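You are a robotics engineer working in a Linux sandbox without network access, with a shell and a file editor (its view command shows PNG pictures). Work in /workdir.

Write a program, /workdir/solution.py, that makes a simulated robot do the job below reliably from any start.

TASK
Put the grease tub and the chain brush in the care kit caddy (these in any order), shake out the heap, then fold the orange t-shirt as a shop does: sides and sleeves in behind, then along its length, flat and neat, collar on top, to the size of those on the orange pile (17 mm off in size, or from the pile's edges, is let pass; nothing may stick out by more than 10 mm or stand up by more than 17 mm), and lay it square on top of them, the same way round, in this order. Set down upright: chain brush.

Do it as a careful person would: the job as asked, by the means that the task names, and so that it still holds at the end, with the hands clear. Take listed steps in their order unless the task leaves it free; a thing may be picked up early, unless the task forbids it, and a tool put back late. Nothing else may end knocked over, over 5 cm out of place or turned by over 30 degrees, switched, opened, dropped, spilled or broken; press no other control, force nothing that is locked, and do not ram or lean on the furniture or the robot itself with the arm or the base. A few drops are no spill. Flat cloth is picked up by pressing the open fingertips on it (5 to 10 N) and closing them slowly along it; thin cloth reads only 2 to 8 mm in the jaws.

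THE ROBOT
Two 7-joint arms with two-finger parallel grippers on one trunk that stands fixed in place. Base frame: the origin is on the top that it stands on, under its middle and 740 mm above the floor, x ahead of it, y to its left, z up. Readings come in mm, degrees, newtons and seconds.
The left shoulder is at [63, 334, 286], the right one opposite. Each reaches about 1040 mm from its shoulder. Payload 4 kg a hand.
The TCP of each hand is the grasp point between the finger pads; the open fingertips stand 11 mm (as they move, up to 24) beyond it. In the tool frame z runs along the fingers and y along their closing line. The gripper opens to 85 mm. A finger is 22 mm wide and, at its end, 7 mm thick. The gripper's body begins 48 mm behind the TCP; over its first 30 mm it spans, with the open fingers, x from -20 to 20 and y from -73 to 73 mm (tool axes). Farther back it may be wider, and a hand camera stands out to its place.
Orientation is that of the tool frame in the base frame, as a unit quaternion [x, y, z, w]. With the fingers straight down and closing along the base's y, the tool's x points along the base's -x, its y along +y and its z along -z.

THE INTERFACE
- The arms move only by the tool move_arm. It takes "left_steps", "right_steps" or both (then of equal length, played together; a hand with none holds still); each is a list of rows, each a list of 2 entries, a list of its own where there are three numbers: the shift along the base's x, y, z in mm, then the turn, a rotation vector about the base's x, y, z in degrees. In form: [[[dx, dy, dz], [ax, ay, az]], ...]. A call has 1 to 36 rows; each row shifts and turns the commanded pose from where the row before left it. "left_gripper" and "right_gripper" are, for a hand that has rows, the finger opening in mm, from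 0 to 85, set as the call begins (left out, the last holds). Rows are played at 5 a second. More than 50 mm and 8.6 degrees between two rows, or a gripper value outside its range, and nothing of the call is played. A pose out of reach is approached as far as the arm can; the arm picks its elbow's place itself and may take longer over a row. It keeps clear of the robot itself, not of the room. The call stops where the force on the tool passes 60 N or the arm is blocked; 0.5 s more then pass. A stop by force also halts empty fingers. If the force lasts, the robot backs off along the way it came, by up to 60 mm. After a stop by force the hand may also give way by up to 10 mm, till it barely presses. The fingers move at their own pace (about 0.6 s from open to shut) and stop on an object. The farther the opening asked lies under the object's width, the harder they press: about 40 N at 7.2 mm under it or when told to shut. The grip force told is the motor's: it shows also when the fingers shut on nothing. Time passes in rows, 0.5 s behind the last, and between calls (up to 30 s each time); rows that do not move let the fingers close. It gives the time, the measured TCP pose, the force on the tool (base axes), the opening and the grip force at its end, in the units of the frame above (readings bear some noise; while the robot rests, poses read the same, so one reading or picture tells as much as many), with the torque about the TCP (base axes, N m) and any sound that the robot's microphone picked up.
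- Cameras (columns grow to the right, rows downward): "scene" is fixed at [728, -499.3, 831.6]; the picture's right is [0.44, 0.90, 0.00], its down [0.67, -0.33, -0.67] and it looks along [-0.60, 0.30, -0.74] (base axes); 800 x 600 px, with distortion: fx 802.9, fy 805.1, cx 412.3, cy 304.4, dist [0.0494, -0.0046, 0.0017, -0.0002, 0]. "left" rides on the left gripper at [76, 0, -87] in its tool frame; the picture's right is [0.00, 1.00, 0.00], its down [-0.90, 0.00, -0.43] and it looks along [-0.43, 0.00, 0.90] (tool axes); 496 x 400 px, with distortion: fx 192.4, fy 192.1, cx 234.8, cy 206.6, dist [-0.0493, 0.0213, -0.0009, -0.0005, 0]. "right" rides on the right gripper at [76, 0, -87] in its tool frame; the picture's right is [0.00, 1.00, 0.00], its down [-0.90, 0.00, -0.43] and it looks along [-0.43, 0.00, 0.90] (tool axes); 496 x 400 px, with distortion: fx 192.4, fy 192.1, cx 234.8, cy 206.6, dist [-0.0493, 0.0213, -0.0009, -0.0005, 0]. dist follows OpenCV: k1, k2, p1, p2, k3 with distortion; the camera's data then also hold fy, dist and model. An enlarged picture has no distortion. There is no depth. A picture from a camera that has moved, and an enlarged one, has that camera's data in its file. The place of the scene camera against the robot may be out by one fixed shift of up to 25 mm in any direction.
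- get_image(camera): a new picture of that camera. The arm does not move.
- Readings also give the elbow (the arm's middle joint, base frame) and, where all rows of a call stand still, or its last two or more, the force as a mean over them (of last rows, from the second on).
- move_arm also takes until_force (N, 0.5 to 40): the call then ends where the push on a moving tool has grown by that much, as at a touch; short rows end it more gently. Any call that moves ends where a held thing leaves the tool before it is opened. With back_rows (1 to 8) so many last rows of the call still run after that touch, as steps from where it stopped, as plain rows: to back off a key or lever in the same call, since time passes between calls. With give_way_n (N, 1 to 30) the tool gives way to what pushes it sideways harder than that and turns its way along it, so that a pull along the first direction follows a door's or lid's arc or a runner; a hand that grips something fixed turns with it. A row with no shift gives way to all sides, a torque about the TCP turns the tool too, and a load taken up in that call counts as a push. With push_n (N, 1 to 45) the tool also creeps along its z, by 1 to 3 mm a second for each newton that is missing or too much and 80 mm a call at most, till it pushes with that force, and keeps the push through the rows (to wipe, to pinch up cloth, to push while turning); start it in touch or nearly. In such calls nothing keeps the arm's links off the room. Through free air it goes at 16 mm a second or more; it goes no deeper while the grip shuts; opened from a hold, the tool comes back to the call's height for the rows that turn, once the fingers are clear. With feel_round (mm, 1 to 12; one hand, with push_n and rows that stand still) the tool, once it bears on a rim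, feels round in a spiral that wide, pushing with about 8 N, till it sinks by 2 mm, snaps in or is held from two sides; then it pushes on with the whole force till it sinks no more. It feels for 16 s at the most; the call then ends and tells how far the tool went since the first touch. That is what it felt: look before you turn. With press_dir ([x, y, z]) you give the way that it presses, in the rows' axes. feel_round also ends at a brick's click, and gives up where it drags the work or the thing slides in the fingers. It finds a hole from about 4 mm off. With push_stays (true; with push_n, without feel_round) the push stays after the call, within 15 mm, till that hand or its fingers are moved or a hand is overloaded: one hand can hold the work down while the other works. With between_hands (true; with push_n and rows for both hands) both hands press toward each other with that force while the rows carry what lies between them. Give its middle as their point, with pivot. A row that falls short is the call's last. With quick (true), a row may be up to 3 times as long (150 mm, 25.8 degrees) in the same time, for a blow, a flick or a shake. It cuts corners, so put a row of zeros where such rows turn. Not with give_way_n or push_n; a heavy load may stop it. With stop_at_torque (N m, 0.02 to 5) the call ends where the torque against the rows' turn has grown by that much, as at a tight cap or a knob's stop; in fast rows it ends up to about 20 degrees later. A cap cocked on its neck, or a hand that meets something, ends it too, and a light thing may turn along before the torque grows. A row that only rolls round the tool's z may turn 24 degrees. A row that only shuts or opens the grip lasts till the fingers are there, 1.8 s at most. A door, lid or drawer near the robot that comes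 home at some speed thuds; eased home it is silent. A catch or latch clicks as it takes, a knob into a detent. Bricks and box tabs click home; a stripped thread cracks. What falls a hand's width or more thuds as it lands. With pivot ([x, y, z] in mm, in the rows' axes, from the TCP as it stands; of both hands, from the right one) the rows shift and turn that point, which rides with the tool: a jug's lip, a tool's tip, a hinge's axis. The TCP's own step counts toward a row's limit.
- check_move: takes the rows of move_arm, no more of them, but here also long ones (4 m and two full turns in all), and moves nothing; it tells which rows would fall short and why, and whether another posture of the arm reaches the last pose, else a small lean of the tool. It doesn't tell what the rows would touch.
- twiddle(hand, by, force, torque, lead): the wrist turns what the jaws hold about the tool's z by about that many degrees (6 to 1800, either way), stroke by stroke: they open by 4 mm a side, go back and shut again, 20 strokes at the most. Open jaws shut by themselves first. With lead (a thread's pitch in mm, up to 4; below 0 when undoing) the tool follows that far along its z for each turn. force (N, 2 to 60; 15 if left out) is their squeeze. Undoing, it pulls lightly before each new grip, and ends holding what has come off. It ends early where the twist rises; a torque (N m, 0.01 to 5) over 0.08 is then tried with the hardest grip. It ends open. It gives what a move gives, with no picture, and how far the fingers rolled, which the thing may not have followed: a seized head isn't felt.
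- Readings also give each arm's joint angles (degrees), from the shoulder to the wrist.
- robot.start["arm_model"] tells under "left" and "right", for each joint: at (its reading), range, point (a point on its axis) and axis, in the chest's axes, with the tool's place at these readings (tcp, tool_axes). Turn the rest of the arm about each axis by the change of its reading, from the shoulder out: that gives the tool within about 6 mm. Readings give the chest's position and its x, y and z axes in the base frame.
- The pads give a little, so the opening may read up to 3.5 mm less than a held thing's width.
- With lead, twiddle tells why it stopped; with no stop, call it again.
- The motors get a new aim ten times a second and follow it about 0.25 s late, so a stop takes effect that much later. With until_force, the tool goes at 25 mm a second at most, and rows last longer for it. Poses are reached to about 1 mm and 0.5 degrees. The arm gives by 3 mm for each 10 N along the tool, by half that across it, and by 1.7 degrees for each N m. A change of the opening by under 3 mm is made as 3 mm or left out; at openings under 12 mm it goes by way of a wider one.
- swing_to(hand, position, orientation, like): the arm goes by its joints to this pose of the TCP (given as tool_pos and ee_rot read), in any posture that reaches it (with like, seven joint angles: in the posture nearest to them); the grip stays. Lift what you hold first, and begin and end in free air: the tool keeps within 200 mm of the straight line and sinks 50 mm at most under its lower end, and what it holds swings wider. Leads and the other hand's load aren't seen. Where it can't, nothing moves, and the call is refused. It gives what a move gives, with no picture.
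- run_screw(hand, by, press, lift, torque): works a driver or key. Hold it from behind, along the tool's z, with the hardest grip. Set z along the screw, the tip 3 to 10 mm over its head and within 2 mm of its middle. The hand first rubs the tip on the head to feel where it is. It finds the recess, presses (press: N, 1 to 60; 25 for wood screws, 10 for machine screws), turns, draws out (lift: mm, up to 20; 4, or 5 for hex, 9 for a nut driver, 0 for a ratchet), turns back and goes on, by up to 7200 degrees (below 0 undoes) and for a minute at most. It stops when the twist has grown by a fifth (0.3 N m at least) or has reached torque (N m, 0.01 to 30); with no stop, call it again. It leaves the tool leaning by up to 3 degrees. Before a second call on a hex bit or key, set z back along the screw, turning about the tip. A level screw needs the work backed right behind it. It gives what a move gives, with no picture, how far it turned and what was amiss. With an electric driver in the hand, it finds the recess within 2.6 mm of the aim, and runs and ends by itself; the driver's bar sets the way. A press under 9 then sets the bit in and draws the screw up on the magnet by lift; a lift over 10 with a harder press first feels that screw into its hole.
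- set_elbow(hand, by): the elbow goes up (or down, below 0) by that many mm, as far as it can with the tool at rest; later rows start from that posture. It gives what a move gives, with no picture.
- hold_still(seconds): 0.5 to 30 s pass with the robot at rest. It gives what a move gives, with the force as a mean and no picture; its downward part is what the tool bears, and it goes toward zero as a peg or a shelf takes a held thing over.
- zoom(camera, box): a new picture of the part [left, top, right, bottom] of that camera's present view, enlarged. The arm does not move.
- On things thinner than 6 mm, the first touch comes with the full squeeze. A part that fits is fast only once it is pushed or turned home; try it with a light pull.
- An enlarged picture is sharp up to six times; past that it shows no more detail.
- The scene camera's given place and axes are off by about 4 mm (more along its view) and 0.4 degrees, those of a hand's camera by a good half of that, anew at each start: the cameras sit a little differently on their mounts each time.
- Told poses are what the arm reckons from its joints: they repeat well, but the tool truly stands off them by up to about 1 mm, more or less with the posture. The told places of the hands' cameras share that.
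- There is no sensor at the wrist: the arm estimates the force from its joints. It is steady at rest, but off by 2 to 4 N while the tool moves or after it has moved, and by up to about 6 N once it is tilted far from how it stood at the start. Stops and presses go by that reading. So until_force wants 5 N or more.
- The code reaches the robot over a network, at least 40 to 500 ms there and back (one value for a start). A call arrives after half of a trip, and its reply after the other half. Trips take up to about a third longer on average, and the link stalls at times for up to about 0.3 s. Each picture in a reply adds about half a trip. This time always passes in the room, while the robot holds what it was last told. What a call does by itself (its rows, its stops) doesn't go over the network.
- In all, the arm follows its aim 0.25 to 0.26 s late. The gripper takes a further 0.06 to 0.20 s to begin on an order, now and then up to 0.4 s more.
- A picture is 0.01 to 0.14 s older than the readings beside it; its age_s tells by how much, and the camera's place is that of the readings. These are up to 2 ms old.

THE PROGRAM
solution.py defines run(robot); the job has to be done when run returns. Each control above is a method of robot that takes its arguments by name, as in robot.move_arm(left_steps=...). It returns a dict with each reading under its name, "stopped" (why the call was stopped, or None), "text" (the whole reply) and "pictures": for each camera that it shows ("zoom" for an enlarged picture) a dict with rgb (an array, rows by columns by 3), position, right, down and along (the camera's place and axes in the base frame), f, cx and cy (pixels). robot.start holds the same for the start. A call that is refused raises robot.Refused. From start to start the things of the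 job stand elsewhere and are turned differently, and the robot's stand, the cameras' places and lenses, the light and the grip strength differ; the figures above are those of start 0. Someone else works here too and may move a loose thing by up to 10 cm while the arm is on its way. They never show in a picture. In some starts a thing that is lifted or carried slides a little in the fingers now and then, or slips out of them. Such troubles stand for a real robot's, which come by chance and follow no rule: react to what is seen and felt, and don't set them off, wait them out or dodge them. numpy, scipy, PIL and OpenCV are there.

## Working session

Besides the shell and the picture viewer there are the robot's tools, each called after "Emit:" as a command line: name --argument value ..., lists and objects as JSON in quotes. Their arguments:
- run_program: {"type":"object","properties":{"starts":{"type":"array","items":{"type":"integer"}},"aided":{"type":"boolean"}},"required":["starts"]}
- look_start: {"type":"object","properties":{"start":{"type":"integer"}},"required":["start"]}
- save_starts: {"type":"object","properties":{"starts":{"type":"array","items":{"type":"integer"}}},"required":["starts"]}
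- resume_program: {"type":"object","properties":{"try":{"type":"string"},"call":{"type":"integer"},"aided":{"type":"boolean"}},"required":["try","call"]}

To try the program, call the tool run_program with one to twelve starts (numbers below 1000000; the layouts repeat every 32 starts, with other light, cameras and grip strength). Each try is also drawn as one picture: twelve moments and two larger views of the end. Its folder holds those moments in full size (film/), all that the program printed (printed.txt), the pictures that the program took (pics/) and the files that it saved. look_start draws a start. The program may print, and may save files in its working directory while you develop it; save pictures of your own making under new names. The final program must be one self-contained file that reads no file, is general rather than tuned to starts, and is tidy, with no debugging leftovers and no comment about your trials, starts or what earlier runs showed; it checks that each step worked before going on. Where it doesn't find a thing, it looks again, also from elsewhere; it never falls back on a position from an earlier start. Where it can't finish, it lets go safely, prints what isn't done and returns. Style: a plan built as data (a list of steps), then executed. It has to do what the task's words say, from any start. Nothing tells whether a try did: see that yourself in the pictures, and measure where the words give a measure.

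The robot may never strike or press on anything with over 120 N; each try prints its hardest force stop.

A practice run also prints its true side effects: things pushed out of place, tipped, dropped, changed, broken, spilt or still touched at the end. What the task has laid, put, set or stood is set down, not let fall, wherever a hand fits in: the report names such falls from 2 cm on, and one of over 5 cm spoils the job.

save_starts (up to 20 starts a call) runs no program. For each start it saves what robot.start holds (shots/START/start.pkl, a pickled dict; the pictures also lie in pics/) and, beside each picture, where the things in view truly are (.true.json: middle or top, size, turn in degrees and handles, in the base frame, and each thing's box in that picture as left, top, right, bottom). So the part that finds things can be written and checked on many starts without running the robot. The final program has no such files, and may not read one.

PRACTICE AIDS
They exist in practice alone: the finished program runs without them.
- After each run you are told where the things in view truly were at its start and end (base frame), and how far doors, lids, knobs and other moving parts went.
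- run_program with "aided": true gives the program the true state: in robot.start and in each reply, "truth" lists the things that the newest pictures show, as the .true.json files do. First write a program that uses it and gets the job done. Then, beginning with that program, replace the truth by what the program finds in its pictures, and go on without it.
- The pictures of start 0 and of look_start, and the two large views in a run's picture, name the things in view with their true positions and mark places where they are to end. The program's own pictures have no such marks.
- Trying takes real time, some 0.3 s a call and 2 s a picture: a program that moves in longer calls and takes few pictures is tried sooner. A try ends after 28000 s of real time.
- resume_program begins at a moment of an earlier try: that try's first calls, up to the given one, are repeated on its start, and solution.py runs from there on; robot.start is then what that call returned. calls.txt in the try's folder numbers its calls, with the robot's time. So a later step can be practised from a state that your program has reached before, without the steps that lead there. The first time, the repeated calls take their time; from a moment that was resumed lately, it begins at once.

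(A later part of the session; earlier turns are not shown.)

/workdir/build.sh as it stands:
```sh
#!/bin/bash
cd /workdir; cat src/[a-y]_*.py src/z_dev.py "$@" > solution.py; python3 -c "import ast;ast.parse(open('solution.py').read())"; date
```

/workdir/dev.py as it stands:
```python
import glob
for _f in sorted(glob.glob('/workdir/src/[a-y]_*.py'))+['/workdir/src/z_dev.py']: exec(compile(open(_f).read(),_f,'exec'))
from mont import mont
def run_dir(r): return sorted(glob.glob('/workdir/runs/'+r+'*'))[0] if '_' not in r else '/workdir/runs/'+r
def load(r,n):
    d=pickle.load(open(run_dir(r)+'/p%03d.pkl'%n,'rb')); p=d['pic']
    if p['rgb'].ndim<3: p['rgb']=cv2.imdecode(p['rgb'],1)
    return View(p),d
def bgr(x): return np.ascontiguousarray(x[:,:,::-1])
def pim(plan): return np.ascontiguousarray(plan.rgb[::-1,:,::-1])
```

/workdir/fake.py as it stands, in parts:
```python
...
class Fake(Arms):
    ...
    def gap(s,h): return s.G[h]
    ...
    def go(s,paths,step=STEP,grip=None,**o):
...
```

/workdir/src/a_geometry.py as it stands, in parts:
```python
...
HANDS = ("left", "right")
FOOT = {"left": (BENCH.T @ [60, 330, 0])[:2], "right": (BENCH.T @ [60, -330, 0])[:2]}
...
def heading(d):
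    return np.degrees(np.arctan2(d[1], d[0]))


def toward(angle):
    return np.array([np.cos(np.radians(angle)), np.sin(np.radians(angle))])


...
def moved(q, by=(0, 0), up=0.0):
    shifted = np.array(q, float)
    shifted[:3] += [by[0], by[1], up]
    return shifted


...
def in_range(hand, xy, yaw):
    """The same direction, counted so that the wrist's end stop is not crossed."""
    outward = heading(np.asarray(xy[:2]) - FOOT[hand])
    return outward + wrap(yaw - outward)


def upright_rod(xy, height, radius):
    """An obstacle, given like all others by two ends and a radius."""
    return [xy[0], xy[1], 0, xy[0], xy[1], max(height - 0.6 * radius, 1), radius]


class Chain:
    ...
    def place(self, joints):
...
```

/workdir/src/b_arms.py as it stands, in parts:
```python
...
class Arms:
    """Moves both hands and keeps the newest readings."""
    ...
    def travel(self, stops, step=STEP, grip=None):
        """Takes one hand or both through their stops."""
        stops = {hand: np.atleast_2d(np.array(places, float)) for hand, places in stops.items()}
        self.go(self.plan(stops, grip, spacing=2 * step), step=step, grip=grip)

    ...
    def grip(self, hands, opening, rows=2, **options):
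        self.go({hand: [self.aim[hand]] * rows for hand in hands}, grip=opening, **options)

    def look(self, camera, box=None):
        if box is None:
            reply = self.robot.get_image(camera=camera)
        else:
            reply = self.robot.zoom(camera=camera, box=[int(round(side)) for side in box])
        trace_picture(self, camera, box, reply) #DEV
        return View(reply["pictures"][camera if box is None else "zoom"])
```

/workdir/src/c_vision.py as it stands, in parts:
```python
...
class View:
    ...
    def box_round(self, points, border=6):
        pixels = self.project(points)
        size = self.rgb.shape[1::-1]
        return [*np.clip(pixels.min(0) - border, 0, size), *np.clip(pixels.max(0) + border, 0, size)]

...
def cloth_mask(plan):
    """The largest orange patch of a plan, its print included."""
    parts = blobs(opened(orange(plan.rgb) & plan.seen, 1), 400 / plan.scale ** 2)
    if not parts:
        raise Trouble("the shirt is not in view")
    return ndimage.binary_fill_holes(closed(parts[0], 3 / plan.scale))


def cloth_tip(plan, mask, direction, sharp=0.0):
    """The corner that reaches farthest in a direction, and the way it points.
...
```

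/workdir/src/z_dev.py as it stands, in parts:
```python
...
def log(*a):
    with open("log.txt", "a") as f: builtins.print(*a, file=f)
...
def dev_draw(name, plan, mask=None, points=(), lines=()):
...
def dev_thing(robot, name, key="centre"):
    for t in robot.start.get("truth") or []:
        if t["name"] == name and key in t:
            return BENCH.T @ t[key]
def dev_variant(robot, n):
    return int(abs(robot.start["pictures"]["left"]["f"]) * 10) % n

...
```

View /workdir/runs/013_start10/film.png

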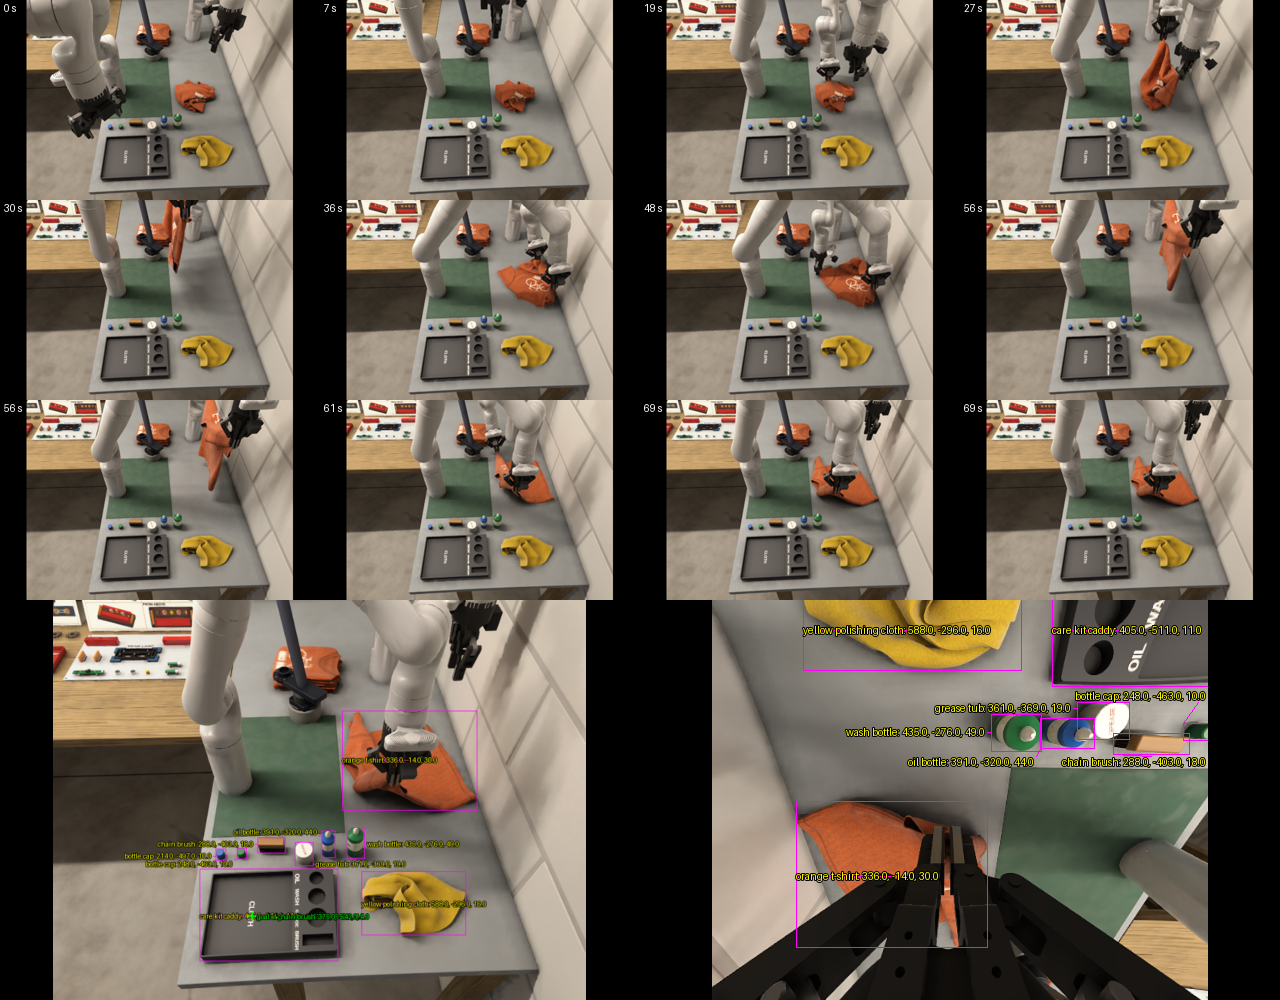

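```bash
cd /workdir && cat runs/013_start10/log.txt | cut -c1-200; cat runs/013_start10/calls.txt | cut -c1-100 | tail -20; cat geo.py show.py mont.py
```

```text
bottle 502.70981156687753 variant 1
l 30 r  5 t6.7 [-51, 181, 330, -60, 0, 0] e1.5 F [-3, 0, 0] gap 40.5  J [58, -20, -13, 117, -4, 82, 36] 
r 30 r  5 t6.7 [329, 99, 399, 90, 0, 0] e1.5 F [-1, -1, 0] gap 40.5  J [21, -2, -12, 92, 0, 91, 12] 
pic 1 right  [[279, 190, 3], [334, 218, 2], [362, 150, 1], [288, 328, 2], [377, 247, 2]] open 0.22 top 65.0
r  4 r  1 t8.4 [311, 201, 272, 100, 0, 0] e1.3 F [0, 0, -1] gap 40.5  J [27, 15, -17, 96, 5, 70, 10] 
pic 2 right  [[279, 190, 3], [334, 218, 2], [362, 150, 1], [288, 328, 2], [377, 247, 2]] open 0.22 top 65.0
pic 3 right zoom [[279, 190, 3], [334, 218, 2], [362, 150, 1], [288, 328, 2], [377, 247, 2]] open 0.22 top 65.0
r  4 r  2 t10.3 [434, 250, 273, 100, 0, 0] e0.6 F [-1, 0, 0] gap 40.5  J [17, 24, -13, 83, 5, 74, 25] 
l  8 r  3 t13.3 [229, 196, 111, 1, 0, 0] e2.1 F [-1, 0, 1] gap 40.5  J [54, 30, -2, 106, 2, 44, -14] 
l  4 r  9 t15.5 [230, 196, 25, 2, 0, 0] e1.8 F [-2, 0, 3] gap 40.5  J [54, 40, -2, 110, 2, 30, -14] 
l  2 r 16 t18.0 [230, 196, 26, 2, 0, 0] e2.5 F [-4, -2, 7] gap 4.3  J [54, 40, -2, 110, 2, 29, -14] 
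l  1 r  6 t18.8 [219, 196, 35, 2, 1, 6] e1.7 F [-2, -1, 0] gap 4.3  J [63, 38, 5, 111, 6, 31, -21] 
r  6 r 13 t20.7 [281, 321, 130, 104, 0, 0] e1.4 F [1, 0, 1] gap 40.5  J [36, 38, -13, 87, 10, 55, 7] 
r  5 r 12 t22.4 [281, 321, 25, 104, 0, 0] e2.0 F [-1, -1, 5] gap 34.4  J [37, 48, -11, 92, 12, 41, 5] 
r  2 r 12 t23.8 [280, 322, 26, 104, 0, 0] e3.1 F [-3, 0, 7] gap 3.2  J [37, 48, -11, 92, 12, 41, 5] 
r 10 r 22 t26.7 [433, 289, 260, 45, 0, 0] e1.6 F [-1, 0, 0] gap 3.2  J [28, 29, 1, 77, -1, 74, -26] TIGHT {'arm': (-2, 2)}
l 10 r 22 t26.7 [171, 251, 259, 0, 0, 0] e2.6 F [-1, 1, 1] gap 4.3  J [47, 11, -2, 104, 1, 66, -5] TIGHT {'arm': (-2, 2)}
l 10 r 24 t30.1 [58, 121, 500, 0, 5, -4] e2.1 F [-2, -1, -2] gap 4.3  J [52, -5, -21, 75, -3, 103, -28] 
r 10 r 24 t30.1 [390, 121, 500, 0, 1, 6] e0.8 F [-1, 0, -1] gap 3.2  J [33, 0, 10, 71, -1, 103, -69] 
pic 4 scene  [[79, 137, 451], [47, 161, 340], [148, 97, 91], [392, 122, 482], [354, 117, 232]] open 0.17 top 497.0
l 12 r 27 t34.3 [58, 380, 200, 0, 2, 12] e1.5 F [-2, 1, 0] gap 4.3  J [38, 0, 3, 130, 15, 46, 0] 
r 12 r 27 t34.3 [390, 380, 200, 0, 2, 12] e0.5 F [-1, 1, -1] gap 3.2  J [39, 34, 9, 82, -7, 53, -74] 
l  4 r 10 t35.8 [68, 386, 45, 0, -3, 18] e1.8 F [-2, 0, 1] gap 4.3  J [55, 31, 18, 138, 35, 16, -29] 
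r  4 r 10 t35.8 [379, 380, 141, 0, 2, 12] e1.0 F [0, 0, 0] gap 3.2  J [39, 37, 8, 87, -7, 44, -74] 
l  2 r  9 t37.0 [68, 386, 45, 0, -3, 18] e1.8 F [-2, 0, 1] gap 40.5  J [55, 31, 18, 138, 35, 16, -29] 
l  4 r 13 t39.2 [63, 376, 149, 0, -2, 12] e2.0 F [-1, 1, 0] gap 40.5  J [42, 10, 6, 132, 18, 40, -5] 
l  9 r 14 t41.8 [112, 194, 242, -60, 0, 0] e3.3 F [-3, -1, 0] gap 40.5  J [48, 6, -13, 113, 2, 61, 43] 
pic 5 left  [[74, 404, 15], [59, 402, 1], [152, 144, 3], [383, 383, 122], [365, 284, 2]] open 0.5 top 129.0
pic 6 left zoom [[74, 404, 15], [59, 402, 1], [152, 144, 3], [383, 383, 122], [365, 284, 2]] open 0.5 top 129.0
l 16 r 22 t46.1 [143, 153, 128, 67, 0, 0] e3.5 F [-1, -1, 0] gap 40.5  J [72, 21, 9, 119, -5, 40, -82] 
l  5 r  8 t47.8 [144, 153, 24, 67, 0, 0] e2.6 F [-2, -1, 7] gap 40.5  J [69, 36, 5, 124, -9, 21, -79] 
l  2 r  9 t49.2 [144, 153, 26, 67, 0, 0] e3.3 F [-3, 0, 11] gap 3.2  J [69, 35, 6, 124, -8, 21, -79] 
l 14 r 25 t52.7 [-23, 281, 429, 0, 0, 0] e3.6 F [-2, -1, 0] gap 3.2  J [72, -21, 15, 100, 6, 101, -12] 
r 14 r 25 t52.7 [454, 280, 431, 0, 0, 0] e1.4 F [-1, 0, -1] gap 3.2  J [29, 28, 11, 46, -5, 106, -66] 
l  6 r 19 t55.7 [-23, 280, 428, 0, 0, 0] e3.5 F [-1, 0, -1] gap 3.2 {'quick': True} J [72, -21, 15, 100, 6, 101, -12] 
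r  6 r 19 t55.7 [453, 281, 430, 0, 0, 0] e1.9 F [-1, 0, 0] gap 3.2 {'quick': True} J [29, 28, 10, 46, -5, 105, -66] 
pic 7 scene  [[359, 288, 75], [76, 276, 78], [-31, 280, 403], [455, 280, 412], [214, 251, 301]] open 0.19 top 419.0
l 13 r 19 t59.5 [-33, 191, 199, 0, 0, 0] e3.3 F [-2, -1, -1] gap 3.2  J [77, -10, 4, 137, 1, 52, -29] 
r 13 r 19 t59.5 [443, 191, 200, 0, 0, 0] e2.1 F [-1, 0, 0] gap 3.2  J [29, 21, 10, 102, -4, 57, -62] 
l  4 r  7 t61.0 [-23, 152, 44, 0, -2, 12] e3.8 F [0, 0, 0] gap 3.2  J [94, 28, 4, 141, 13, 21, -58] 
l  2 r  7 t62.4 [-23, 151, 44, 0, -2, 12] e3.5 F [-1, -1, 0] gap 40.0  J [94, 28, 4, 141, 13, 21, -58] 
l  4 r  8 t64.0 [-13, 171, 179, 0, 0, 0] e3.8 F [-1, -2, 0] gap 40.5  J [75, -3, 0, 137, 0, 46, -30] 
l 12 r 20 t67.9 [227, 345, 312, -90, 0, 0] e3.4 F [-2, -1, 0] gap 40.0  J [50, 16, 20, 87, -6, 78, 105] 
pic 8 left  [[365, 438, 9], [84, 367, 2], [18, 151, 8], [445, 190, 182], [278, 129, 2]] open 0.63 top 188.0
pic 9 left zoom [[365, 438, 9], [84, 367, 2], [18, 151, 8], [445, 190, 182], [278, 129, 2]] open 0.63 top 188.0
pic 10 scene  [[365, 438, 9], [84, 367, 2], [18, 151, 8], [445, 190, 182], [278, 129, 2]] open 0.63 top 188.0
18 35.8 s move_arm
19 37.0 s move_arm
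20 39.2 s move_arm
21 41.8 s move_arm
22 42.0 s get_image
23 42.2 s zoom
24 46.1 s move_arm
25 47.8 s move_arm
26 49.2 s move_arm
27 52.7 s move_arm
28 55.7 s move_arm
29 55.9 s get_image
30 59.5 s move_arm
31 61.0 s move_arm
32 62.4 s move_arm
33 64.0 s move_arm
34 67.9 s move_arm
35 68.1 s get_image
36 68.3 s zoom
37 68.5 s get_image
import cv2, numpy as np, pickle, json
def project(pic, P):
    P=np.asarray(P,float); d=P-np.asarray(pic['position'])
    z=d@np.asarray(pic['along']); z=np.where(z<1,1e-3,z)
    x=d@np.asarray(pic['right'])/z; y=d@np.asarray(pic['down'])/z
    if pic.get('dist') is not None:
        k1,k2,p1,p2,k3=pic['dist']; r2=x*x+y*y; bad=r2>4
        g=1+k1*r2+k2*r2*r2+k3*r2**3
        x,y=x*g+2*p1*x*y+p2*(r2+2*x*x), y*g+p1*(r2+2*y*y)+2*p2*x*y
        x=np.where(bad,1e3,x)
    return np.stack([pic['f']*x+pic['cx'], pic.get('fy',pic['f'])*y+pic['cy']],-1)
S=np.sqrt(.5)
def uv2xy(u,v): return (u+v)*S,(v-u)*S
def xy2uv(x,y): return (x-y)*S,(x+y)*S
def top(pic,ur=(-700,900),vr=(-450,550),res=1.0,z=0,grid=True):
    u=np.arange(ur[0],ur[1],res); v=np.arange(vr[1],vr[0],-res)
    U,V=np.meshgrid(u,v); X,Y=uv2xy(U,V)
    px=project(pic,np.stack([X,Y,np.full_like(X,z)],-1)).astype(np.float32)
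    im=cv2.remap(np.ascontiguousarray(pic['rgb'][:,:,::-1]),px[...,0],px[...,1],cv2.INTER_CUBIC)
    if grid:
        for a in range(int(np.ceil(ur[0]/100))*100,ur[1],100):
            c=int((a-ur[0])/res); im[::4,c]=(0,255,255); cv2.putText(im,str(a),(c+2,12),0,0.4,(0,255,255),1)
        for a in range(int(np.ceil(vr[0]/100))*100,vr[1],100):
            r=min(int((vr[1]-a)/res),im.shape[0]-1); im[r,::4]=(0,255,255); cv2.putText(im,str(a),(2,r-2),0,0.4,(0,255,255),1)
    return im
def start(i): return pickle.load(open(f'shots/{i}/start.pkl','rb'))
def truth(i,c='scene'): return json.load(open(f'shots/{i}/pics/000_{c}.true.json'))['things']
import sys,glob,os
from mont import *
d=sorted(glob.glob('runs/'+sys.argv[1]+'*'))[0]
f=[x for x in sorted(glob.glob(d+'/pics/*.png')) if not os.path.basename(x).startswith('000')]
if len(sys.argv)>2: f=eval('f['+sys.argv[2]+']')
ims=[cv2.imread(x) for x in f]
ims=[cv2.resize(i,None,fx=min(500/i.shape[1],400/i.shape[0]),fy=min(500/i.shape[1],400/i.shape[0]),interpolation=cv2.INTER_AREA) for i in ims]
cv2.imwrite('v/a.png',mont(ims,4,1,[os.path.basename(x)[:-4] for x in f]))
import cv2, numpy as np, sys
def mont(ims, cols, scale=1.0, labels=None):
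    out=[]
    for i,im in enumerate(ims):
        if isinstance(im,str): im=cv2.imread(im)
        im=cv2.resize(im,None,fx=scale,fy=scale,interpolation=cv2.INTER_AREA) if scale!=1 else im.copy()
        if labels: cv2.putText(im,str(labels[i]),(5,20),0,0.6,(0,255,255),2)
        out.append(im)
    H=max(i.shape[0] for i in out); W=max(i.shape[1] for i in out)
    rows=(len(out)+cols-1)//cols
    M=np.zeros((rows*H,cols*W,3),np.uint8)
    for i,im in enumerate(out):
        r,c=divmod(i,cols); M[r*H:r*H+im.shape[0],c*W:c*W+im.shape[1]]=im
    return M
```

```bash
cd /workdir && cat > src/d_handling.py <<'EOF'


# ---------------------------------------------------------------------------------------------
# Looking at cloth and taking hold of it
# ---------------------------------------------------------------------------------------------
CAMERA_OUT, CAMERA_UP = 76.0, 111.0


def nearest_yaw(hand, xy, direction, near, turns=(0, 180)):
    """The yaw along a line that lies nearest to another one and within the wrist's range."""
    outward = heading(np.asarray(xy[:2]) - FOOT[hand])
    return min((in_range(hand, xy, direction + turn) for turn in turns),
               key=lambda yaw: abs(yaw - near) + 1000 * (abs(yaw - outward) > 155))


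def viewpoint(centre, height, yaw):
    """The stop at which a hand's camera stands over a place."""
    return [*(np.asarray(centre, float) + (0.08 * height - CAMERA_OUT) * toward(yaw)), height - CAMERA_UP, yaw]


def close_look(arms, camera, low, high, z=2.0):
    """An enlarged plan of a part of the bench."""
    corners = [[u, v, z] for u in (low[0], high[0]) for v in (low[1], high[1])]
    return arms.look(camera, arms.look(camera).box_round(corners)).plan(low, high, z)


def reach_down(arms, spots, opening, level=0.0):
    """Sets open fingertips on the cloth. A spot is [u, v, yaw]."""
    paths = arms.plan({hand: [[u, v, level + 55, yaw], [u, v, level, yaw]] for hand, (u, v, yaw) in spots.items()},
                      opening, level=True)
    for hand, path in paths.items():
        last = moved(path[-1], up=11 * abs(np.sin(np.radians(path[-1][4:] @ toward(path[-1][3])))) - 0.5)
        paths[hand] = [*path[:-2], moved(last, up=50), moved(last, up=12), last]
    arms.go(paths, grip=opening, step=[STEP] * (len(paths[hand]) - 1) + [7])


def pinch(arms, spots, opening=40, level=0.0):
    """Pinches the cloth and tells whether each hand has it."""
    reach_down(arms, spots, opening, level)
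    arms.grip(list(spots), 0)
    return all(holds_cloth(arms, hand) for hand in spots)


def holds_cloth(arms, hand):
    return 1.0 < arms.gap(hand) < 20


def shake(arms, across, times=2):
    """Both hands flick the hanging cloth to and fro."""
    swings = [(-55, 30), (55, -30)] * times + [(0, 0), (0, 0)]
    arms.go({hand: [moved(arms.aim[hand], out * across, up) for out, up in swings] for hand in HANDS}, step=149, quick=True)
EOF
cat > ex.py <<'EOF'


def run(robot):
    arms = Arms(robot)
    bottle = dev_thing(robot, "care kit caddy")
    bottle = 403 if bottle is None else bottle[0] - 145
    variant = dev_variant(robot, 3)
    log("bottle", bottle, "variant", variant)
    arms.things = np.array([upright_rod((bottle, 113), 98, 19), upright_rod((bottle, 50), 88, 16)])
    arms.travel({"left": [[200, 300, 356, -90], [-50, 180, 306, -60]], "right": [[520, 20, 356, 0], [330, 100, 376, 90]]}, grip=40)
    plan = arms.look("right").plan((-100, 0), (600, 450), 20, 2)
    centre = plan.grid[cloth_mask(plan)].mean(0)
    arms.travel({"right": viewpoint(centre + [-20, 30], 360, 100)})
    top = close_look(arms, "right", centre - 180, centre + 180)
    mask = cloth_mask(top)
    tip, tip_out = cloth_tip(top, mask, toward(113), 3)
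    fold, fold_out = cloth_tip(top, mask, toward(heading(tip - top.grid[mask].mean(0)) + 80))
    dev_draw("heap", top, mask, [tip, fold])
    unfold(arms, centre, tip - 11 * tip_out, tip_out, fold - 15 * fold_out, fold_out)
    plan = close_look(arms, "left", (0, 20), (330, 330))
    mask = cloth_mask(plan)
    tip, out = cloth_tip(plan, mask, (-0.2, -1), 1)
    dev_draw("apex", plan, mask, [tip, tip - 15 * out])
    sleeves(arms, tip - 14 * out, out)
    plan = close_look(arms, "left", (100, 200), (480, 450))
    mask = cloth_mask(plan)
    tip, out = cloth_tip(plan, mask, (0.6, 1), 1)
    dev_draw("hem", plan, mask, [tip, tip - 15 * out])
    side(arms, tip - 14 * out, out, variant, bottle)
    close_look(arms, "left", (-200, -150), (480, 450))
    arms.look("scene")


def unfold(arms, c, tip, tip_out, fold, fold_out):
    left_yaw = nearest_yaw("left", fold, heading(fold_out), 0)
    right_yaw = nearest_yaw("right", tip, heading(tip_out), 90)
    arms.travel({"right": [c[0] + 130, 250, 250, 100], "left": [*fold, 150, left_yaw]})
    pinch(arms, {"left": (*fold, left_yaw)})
    arms.travel({"left": [[*(fold + 10 * fold_out), 12, left_yaw]], "right": [*tip, 100, right_yaw]})
    pinch(arms, {"right": (*tip, right_yaw)}, 34)
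    arms.travel({"right": [[*(tip + [10, -10]), 86, right_yaw], [c[0] + 110, 290, 236, 45], [390, 260, 476, 0], [390, 120, 476, 0]],
                 "left": [[*(fold + 10 * fold_out), 76, left_yaw], [max(c[0] - 150, 20), 250, 236, 0], [60, 260, 476, 0], [60, 120, 476, 0]]})
    arms.travel({"left": [[60, 150, 416, 0], [60, 380, 176, 0], [70, 385, 21, 0]], "right": [[390, 150, 416, 0], [390, 380, 176, 0], [380, 380, 116, 0]]}, step=40)
    arms.grip(["left"], 40)
    arms.travel({"left": [[65, 375, 126, 0], viewpoint((140, 150), 330, -60)]})


def sleeves(arms, spot, out):
    yaw = nearest_yaw("left", spot, heading(out), 60)
    arms.travel({"left": [*spot, 150, yaw]})
    pinch(arms, {"left": (*spot, yaw)})
    arms.travel({"left": [[*spot, 146, yaw], [-30, 330, 406, 0]], "right": [[400, 350, 226, 0], [440, 330, 406, 0]]})
    shake(arms, toward(90))
    arms.travel({"left": [[-30, 350, 376, 0], [-30, 340, 316, 0], [-30, 200, 186, 0], [-10, 170, 21, 0]],
                 "right": [[440, 350, 376, 0], [440, 340, 316, 0], [435, 200, 186, 0]]}, step=40)
    arms.grip(["left"], 40)
    arms.travel({"left": [[-10, 170, 156, 0], viewpoint((270, 340), 360, -90)]})


def side(arms, spot, out, variant, bottle):
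    yaw = nearest_yaw("left", spot, heading(out), -90)
    pinch(arms, {"left": (*spot, yaw)})
    tilt = (0, 40, 80)[variant]
    span = np.sqrt(312 ** 2 - tilt ** 2)
    arms.travel({"left": [[*(spot + [-30, -10]), 120, yaw], [200, 370, 330, -45], [130, 330, 540 - tilt / 2, 0]],
                 "right": [[435, 220, 250, 0], [440, 270, 380, 45], [130 + span, 330, 540 + tilt / 2, 90]]})
    shake(arms, toward(90))
    arms.look("scene")
    end = np.array([-95, 100])
    arms.travel({"left": [[130, 395, 520 - tilt / 2, 0], [130, 395, 480 - tilt / 2, 0], [20, 290, 220, -15], [*(end + [20, 30]), 50, -30], [*end, 10, -30]],
                 "right": [[130 + span, 395, 520 + tilt / 2, 90], [130 + span, 385, 480 + tilt / 2, 90], [*([20, 290] + 312 * toward(-18)), 230, 75],
                           [*(end + [20, 30] + 312 * toward(-31)), 50, 60], [*(end + 312 * toward(-31)), 10, 60]]}, step=40)
    arms.grip(HANDS, 40)
    arms.travel({"left": [moved(arms.aim["left"][:4], up=100), viewpoint((130, 200), 560, -60)], "right": [moved(arms.aim["right"][:4], up=150), [480, -100, 300, 30]]})
EOF
cat > t1.py <<'EOF'
from fake import *
exec(open('ex.py').read())
import sys
for st,c,tip,to,fold,fo,b in [(10,(324,232),(281,321),104,(230,196),182,503),(0,(150,228),(125,320),110,(60,190),185,353),(7,(300,270),(215,340),140,(230,180),220,403)]:
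    a=Fake(st,b); t=_t.time() if False else time.time()
    a.travel({"left": [[200, 300, 356, -90], [-50, 180, 306, -60]], "right": [[520, 20, 356, 0], [330, 100, 376, 90]]}, grip=40)
    c=np.array(c,float)
    a.travel({"right": viewpoint(c + [-20, 30], 360, 100)})
    unfold(a,c,np.array(tip,float),toward(to),np.array(fold,float),toward(fo))
    a.quiet=st!=10
    sleeves(a,np.array([144.,153]),toward(-113))
    side(a,np.array([350.,385]),toward(50),1,b)
    print(a.worst,a.rows,time.time()-t)
EOF
python3 t1.py
```

```text
l 32 [-50, 180, 306, -60, 0, 0] maxlean 0 J [59, -20, -12, 117, -4, 82, 35] 
r 32 [330, 100, 376, 90, 0, 0] maxlean 0 J [21, -2, -12, 92, 0, 91, 12] 
r 4 [312, 216, 249, 100, 0, 0] maxlean 0 J [27, 17, -16, 94, 5, 70, 10] 
r 8 [454, 250, 250, 100, 0, 0] maxlean 0 J [15, 25, -12, 81, 5, 74, 28] 
l 8 [230, 196, 150, 2, 0, 0] maxlean 0 J [53, 25, -4, 102, 2, 54, -14] 
l 7 [230, 196, 0, 2, 0, 0] maxlean 0 J [54, 41, -2, 110, 3, 30, -15] 
l 2 [230, 196, 0, 2, 0, 0] maxlean 0 J [54, 41, -2, 110, 3, 30, -15] 
l 6 [220, 196, 12, 2, -4, 7] maxlean 7 J [62, 41, 3, 105, 6, 40, -22] 
r 6 [281, 321, 100, 104, 0, 0] maxlean 0 J [37, 39, -13, 88, 10, 54, 7] 
r 5 [281, 321, 0, 104, 0, 0] maxlean 0 J [38, 48, -11, 92, 12, 41, 5] 
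r 2 [281, 321, 0, 104, 0, 0] maxlean 0 J [38, 48, -11, 92, 12, 41, 5] 
r 22 [390, 120, 476, 0, -2, 3] maxlean 7 J [31, 2, 11, 69, -4, 107, -67] 
l 22 [60, 120, 476, 0, 0, 0] maxlean 7 J [59, 0, -17, 71, 0, 109, -32] 
l 16 [70, 385, 21, 0, 0, 13] maxlean 13 J [50, 29, 16, 141, 28, 10, -18] 
r 16 [380, 380, 116, 0, 0, 8] maxlean 8 J [37, 39, 6, 82, -7, 51, -74] 
l 2 [70, 385, 21, 0, 0, 13] maxlean 13 J [50, 29, 16, 141, 28, 10, -18] 
l 13 [115, 193, 219, -60, 0, 0] maxlean 13 J [47, 6, -14, 113, 2, 61, 43] 
l 16 [144, 153, 150, 67, 0, 0] maxlean 0 J [67, 16, 3, 115, -1, 49, -86] 
l 7 [144, 153, 0, 67, 0, 0] maxlean 0 J [66, 36, 2, 124, -3, 21, -84] 
l 2 [144, 153, 0, 67, 0, 0] maxlean 0 J [66, 36, 2, 124, -3, 21, -84] 
l 16 [-30, 330, 406, 0, 0, 0] maxlean 0 J [62, -22, 19, 100, 7, 101, 2] 
r 16 [440, 330, 406, 0, 3, 2] maxlean 8 J [32, 33, 9, 38, -3, 106, -71] 
l 6 [-30, 330, 406, 0, 0, 0] maxlean 0 J [61, -22, 18, 100, 7, 101, 2] {'wall': (3, 2)}
r 6 [440, 330, 406, 0, 3, 2] maxlean 4 J [32, 33, 9, 38, -3, 106, -71] {'joints': (12, 2), 'wall': (6, 2)}
l 15 [-10, 170, 21, 0, -7, 4] maxlean 8 J [73, 28, -3, 141, 4, 19, -34] 
r 15 [435, 200, 186, 0, 0, 0] maxlean 4 J [29, 21, 8, 100, -3, 60, -64] 
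l 2 [-10, 170, 21, 0, -7, 4] maxlean 8 J [73, 28, -3, 141, 4, 19, -34] 
l 17 [270, 387, 249, -90, 9, 16] maxlean 18 J [48, 17, 9, 97, 15, 57, 88] 
l 9 [350, 385, 2, -130, 9, 9] maxlean 18 J [37, 46, -2, 97, 20, 28, 120] 
l 2 [350, 385, 2, -130, 9, 9] maxlean 13 J [37, 46, -2, 97, 20, 28, 120] 
l 24 [130, 330, 520, 0, 8, 0] maxlean 13 J [46, 0, 12, 63, -2, 109, 11] 
r 24 [439, 330, 560, 90, 6, 23] maxlean 24 J [24, 23, -8, 30, 3, 103, 16] 
l 6 [130, 330, 520, 0, 8, 0] maxlean 8 J [45, 0, 12, 63, -2, 109, 11] {'joints': (4, 1), 'wall': (3, 2)}
r 6 [439, 330, 560, 90, 6, 23] maxlean 24 J [23, 23, -9, 30, 4, 103, 16] {'joints': (13, 2)}Traceback (most recent call last):
  File "/workdir/t1.py", line 12, in <module>
    side(a,np.array([350.,385]),toward(50),1,b)
    ~~~~^^^^^^^^^^^^^^^^^^^^^^^^^^^^^^^^^^^^^^^
  File "<string>", line 68, in side
  File "/workdir/src/b_arms.py", line 144, in look
    reply = self.robot.get_image(camera=camera)
            ^^^^^^^^^^^^^^^^^^^^
AttributeError: 'R' object has no attribute 'get_image'
```

```bash
cd /workdir && cat >> fake.py <<'EOF'
    def look(s,*a): return None
EOF
sed -i 's/\[-30, 330, 406, 0\]/[-30, 290, 406, 0]/; s/\[440, 330, 406, 0\]/[440, 290, 406, 0]/; s/\[130, 330, 540/[130, 300, 535/; s/span, 330, 540/span, 300, 535/' ex.py
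sed -i 's/swings = \[(-55, 30), (55, -30)\]/swings = [(-50, 0), (50, -50)]/' src/d_handling.py
python3 t1.py | tail -32
```

```text
l 9 [60, 190, 150, 5, 0, 0] maxlean 0 J [39, 7, -27, 128, 4, 45, -29] 
l 7 [60, 190, 0, 5, 0, 0] maxlean 0 J [58, 32, -7, 140, 26, 9, -50] 
l 2 [60, 190, 0, 5, 0, 0] maxlean 0 J [58, 32, -7, 140, 26, 9, -50] 
l 6 [50, 189, 12, 5, 0, 4] maxlean 4 J [66, 29, -4, 140, 25, 14, -54] 
r 6 [125, 320, 100, 110, 0, 0] maxlean 0 J [49, 42, -21, 83, 17, 58, -9] 
r 5 [125, 320, 0, 110, 0, 0] maxlean 0 J [51, 51, -18, 87, 20, 45, -12] 
r 2 [125, 320, 0, 110, 0, 0] maxlean 0 J [51, 51, -18, 87, 20, 45, -12] 
r 22 [390, 120, 476, 0, 3, 2] maxlean 8 J [33, 2, 6, 69, 3, 106, -71] 
l 22 [60, 120, 476, 0, 0, 0] maxlean 4 J [44, 1, -33, 70, 0, 109, -32] 
l 16 [70, 385, 21, 0, 0, 13] maxlean 13 J [44, 29, 8, 140, 44, 13, -35] 
r 16 [380, 380, 116, 0, 0, 8] maxlean 8 J [36, 39, 4, 82, -5, 51, -75] 
l 2 [70, 385, 21, 0, 0, 13] maxlean 13 J [44, 29, 8, 140, 44, 13, -35] 
l 13 [115, 193, 219, -60, 0, 0] maxlean 13 J [32, 8, -32, 112, 5, 61, 40] 
{'ljoints': 16, 'lwall': 18, 'lbench': 43, 'lpost': 22, 'litself': 42, 'lthings': 128, 'lother arm': 20, 'lq7': 102, 'lq5': 347, 'rjoints': 22, 'rwall': 20, 'rbench': 58, 'rpost': 51, 'ritself': 17, 'rthings': 87, 'rother arm': 20, 'rq7': 106, 'rq5': 464} 397 1.6170589923858643
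l 32 [-50, 180, 306, -60, 0, 0] maxlean 0 J [54, -20, -15, 117, -5, 83, 38] 
r 32 [330, 100, 376, 90, 0, 0] maxlean 0 J [0, -2, -33, 91, -1, 91, 13] 
r 6 [288, 254, 249, 100, 0, 0] maxlean 0 J [18, 25, -38, 87, 15, 74, -3] 
r 16 [430, 250, 250, 100, 0, 0] maxlean 0 J [3, 27, -35, 82, 16, 75, 15] 
l 16 [230, 180, 150, 40, 0, 0] maxlean 0 J [52, 25, -8, 101, 4, 54, -57] 
l 7 [230, 180, 0, 40, 0, 0] maxlean 0 J [54, 41, -6, 109, 7, 30, -59] 
l 2 [230, 180, 0, 40, 0, 0] maxlean 0 J [54, 41, -6, 109, 7, 30, -59] 
l 8 [222, 174, 12, 40, 0, 0] maxlean 4 J [55, 39, -6, 110, 7, 31, -60] 
r 8 [215, 340, 100, 140, 0, 0] maxlean 0 J [30, 47, -39, 82, 31, 62, 20] 
r 5 [215, 340, 0, 140, 0, 0] maxlean 0 J [32, 55, -34, 86, 37, 50, 16] 
r 2 [215, 340, 0, 140, 0, 0] maxlean 0 J [32, 55, -34, 86, 37, 50, 16] 
r 25 [390, 120, 476, 0, -2, 3] maxlean 8 J [12, 3, -10, 68, -3, 107, -68] 
l 25 [60, 120, 476, 0, 0, 0] maxlean 0 J [44, 1, -33, 70, 0, 109, -32] 
l 16 [70, 385, 21, 0, 0, 13] maxlean 13 J [44, 29, 9, 140, 44, 13, -34] 
r 16 [380, 380, 116, 0, 0, 8] maxlean 8 J [27, 40, -12, 82, 8, 51, -85] 
l 2 [70, 385, 21, 0, 0, 13] maxlean 13 J [44, 29, 9, 140, 44, 13, -34] 
l 13 [115, 193, 219, -60, 0, 0] maxlean 13 J [32, 8, -31, 112, 4, 61, 40] 
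{'ljoints': 16, 'lwall': 18, 'lbench': 43, 'lpost': 22, 'litself': 42, 'lthings': 106, 'lother arm': 20, 'lq7': 119, 'lq5': 348, 'rjoints': 22, 'rwall': 20, 'rbench': 58, 'rpost': 51, 'ritself': 17, 'rthings': 111, 'rother arm': 20, 'rq7': 111, 'rq5': 414} 409 1.6186151504516602
```

```bash
cd /workdir && ./build.sh ex.py
```

```text
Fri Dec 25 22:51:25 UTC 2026
```

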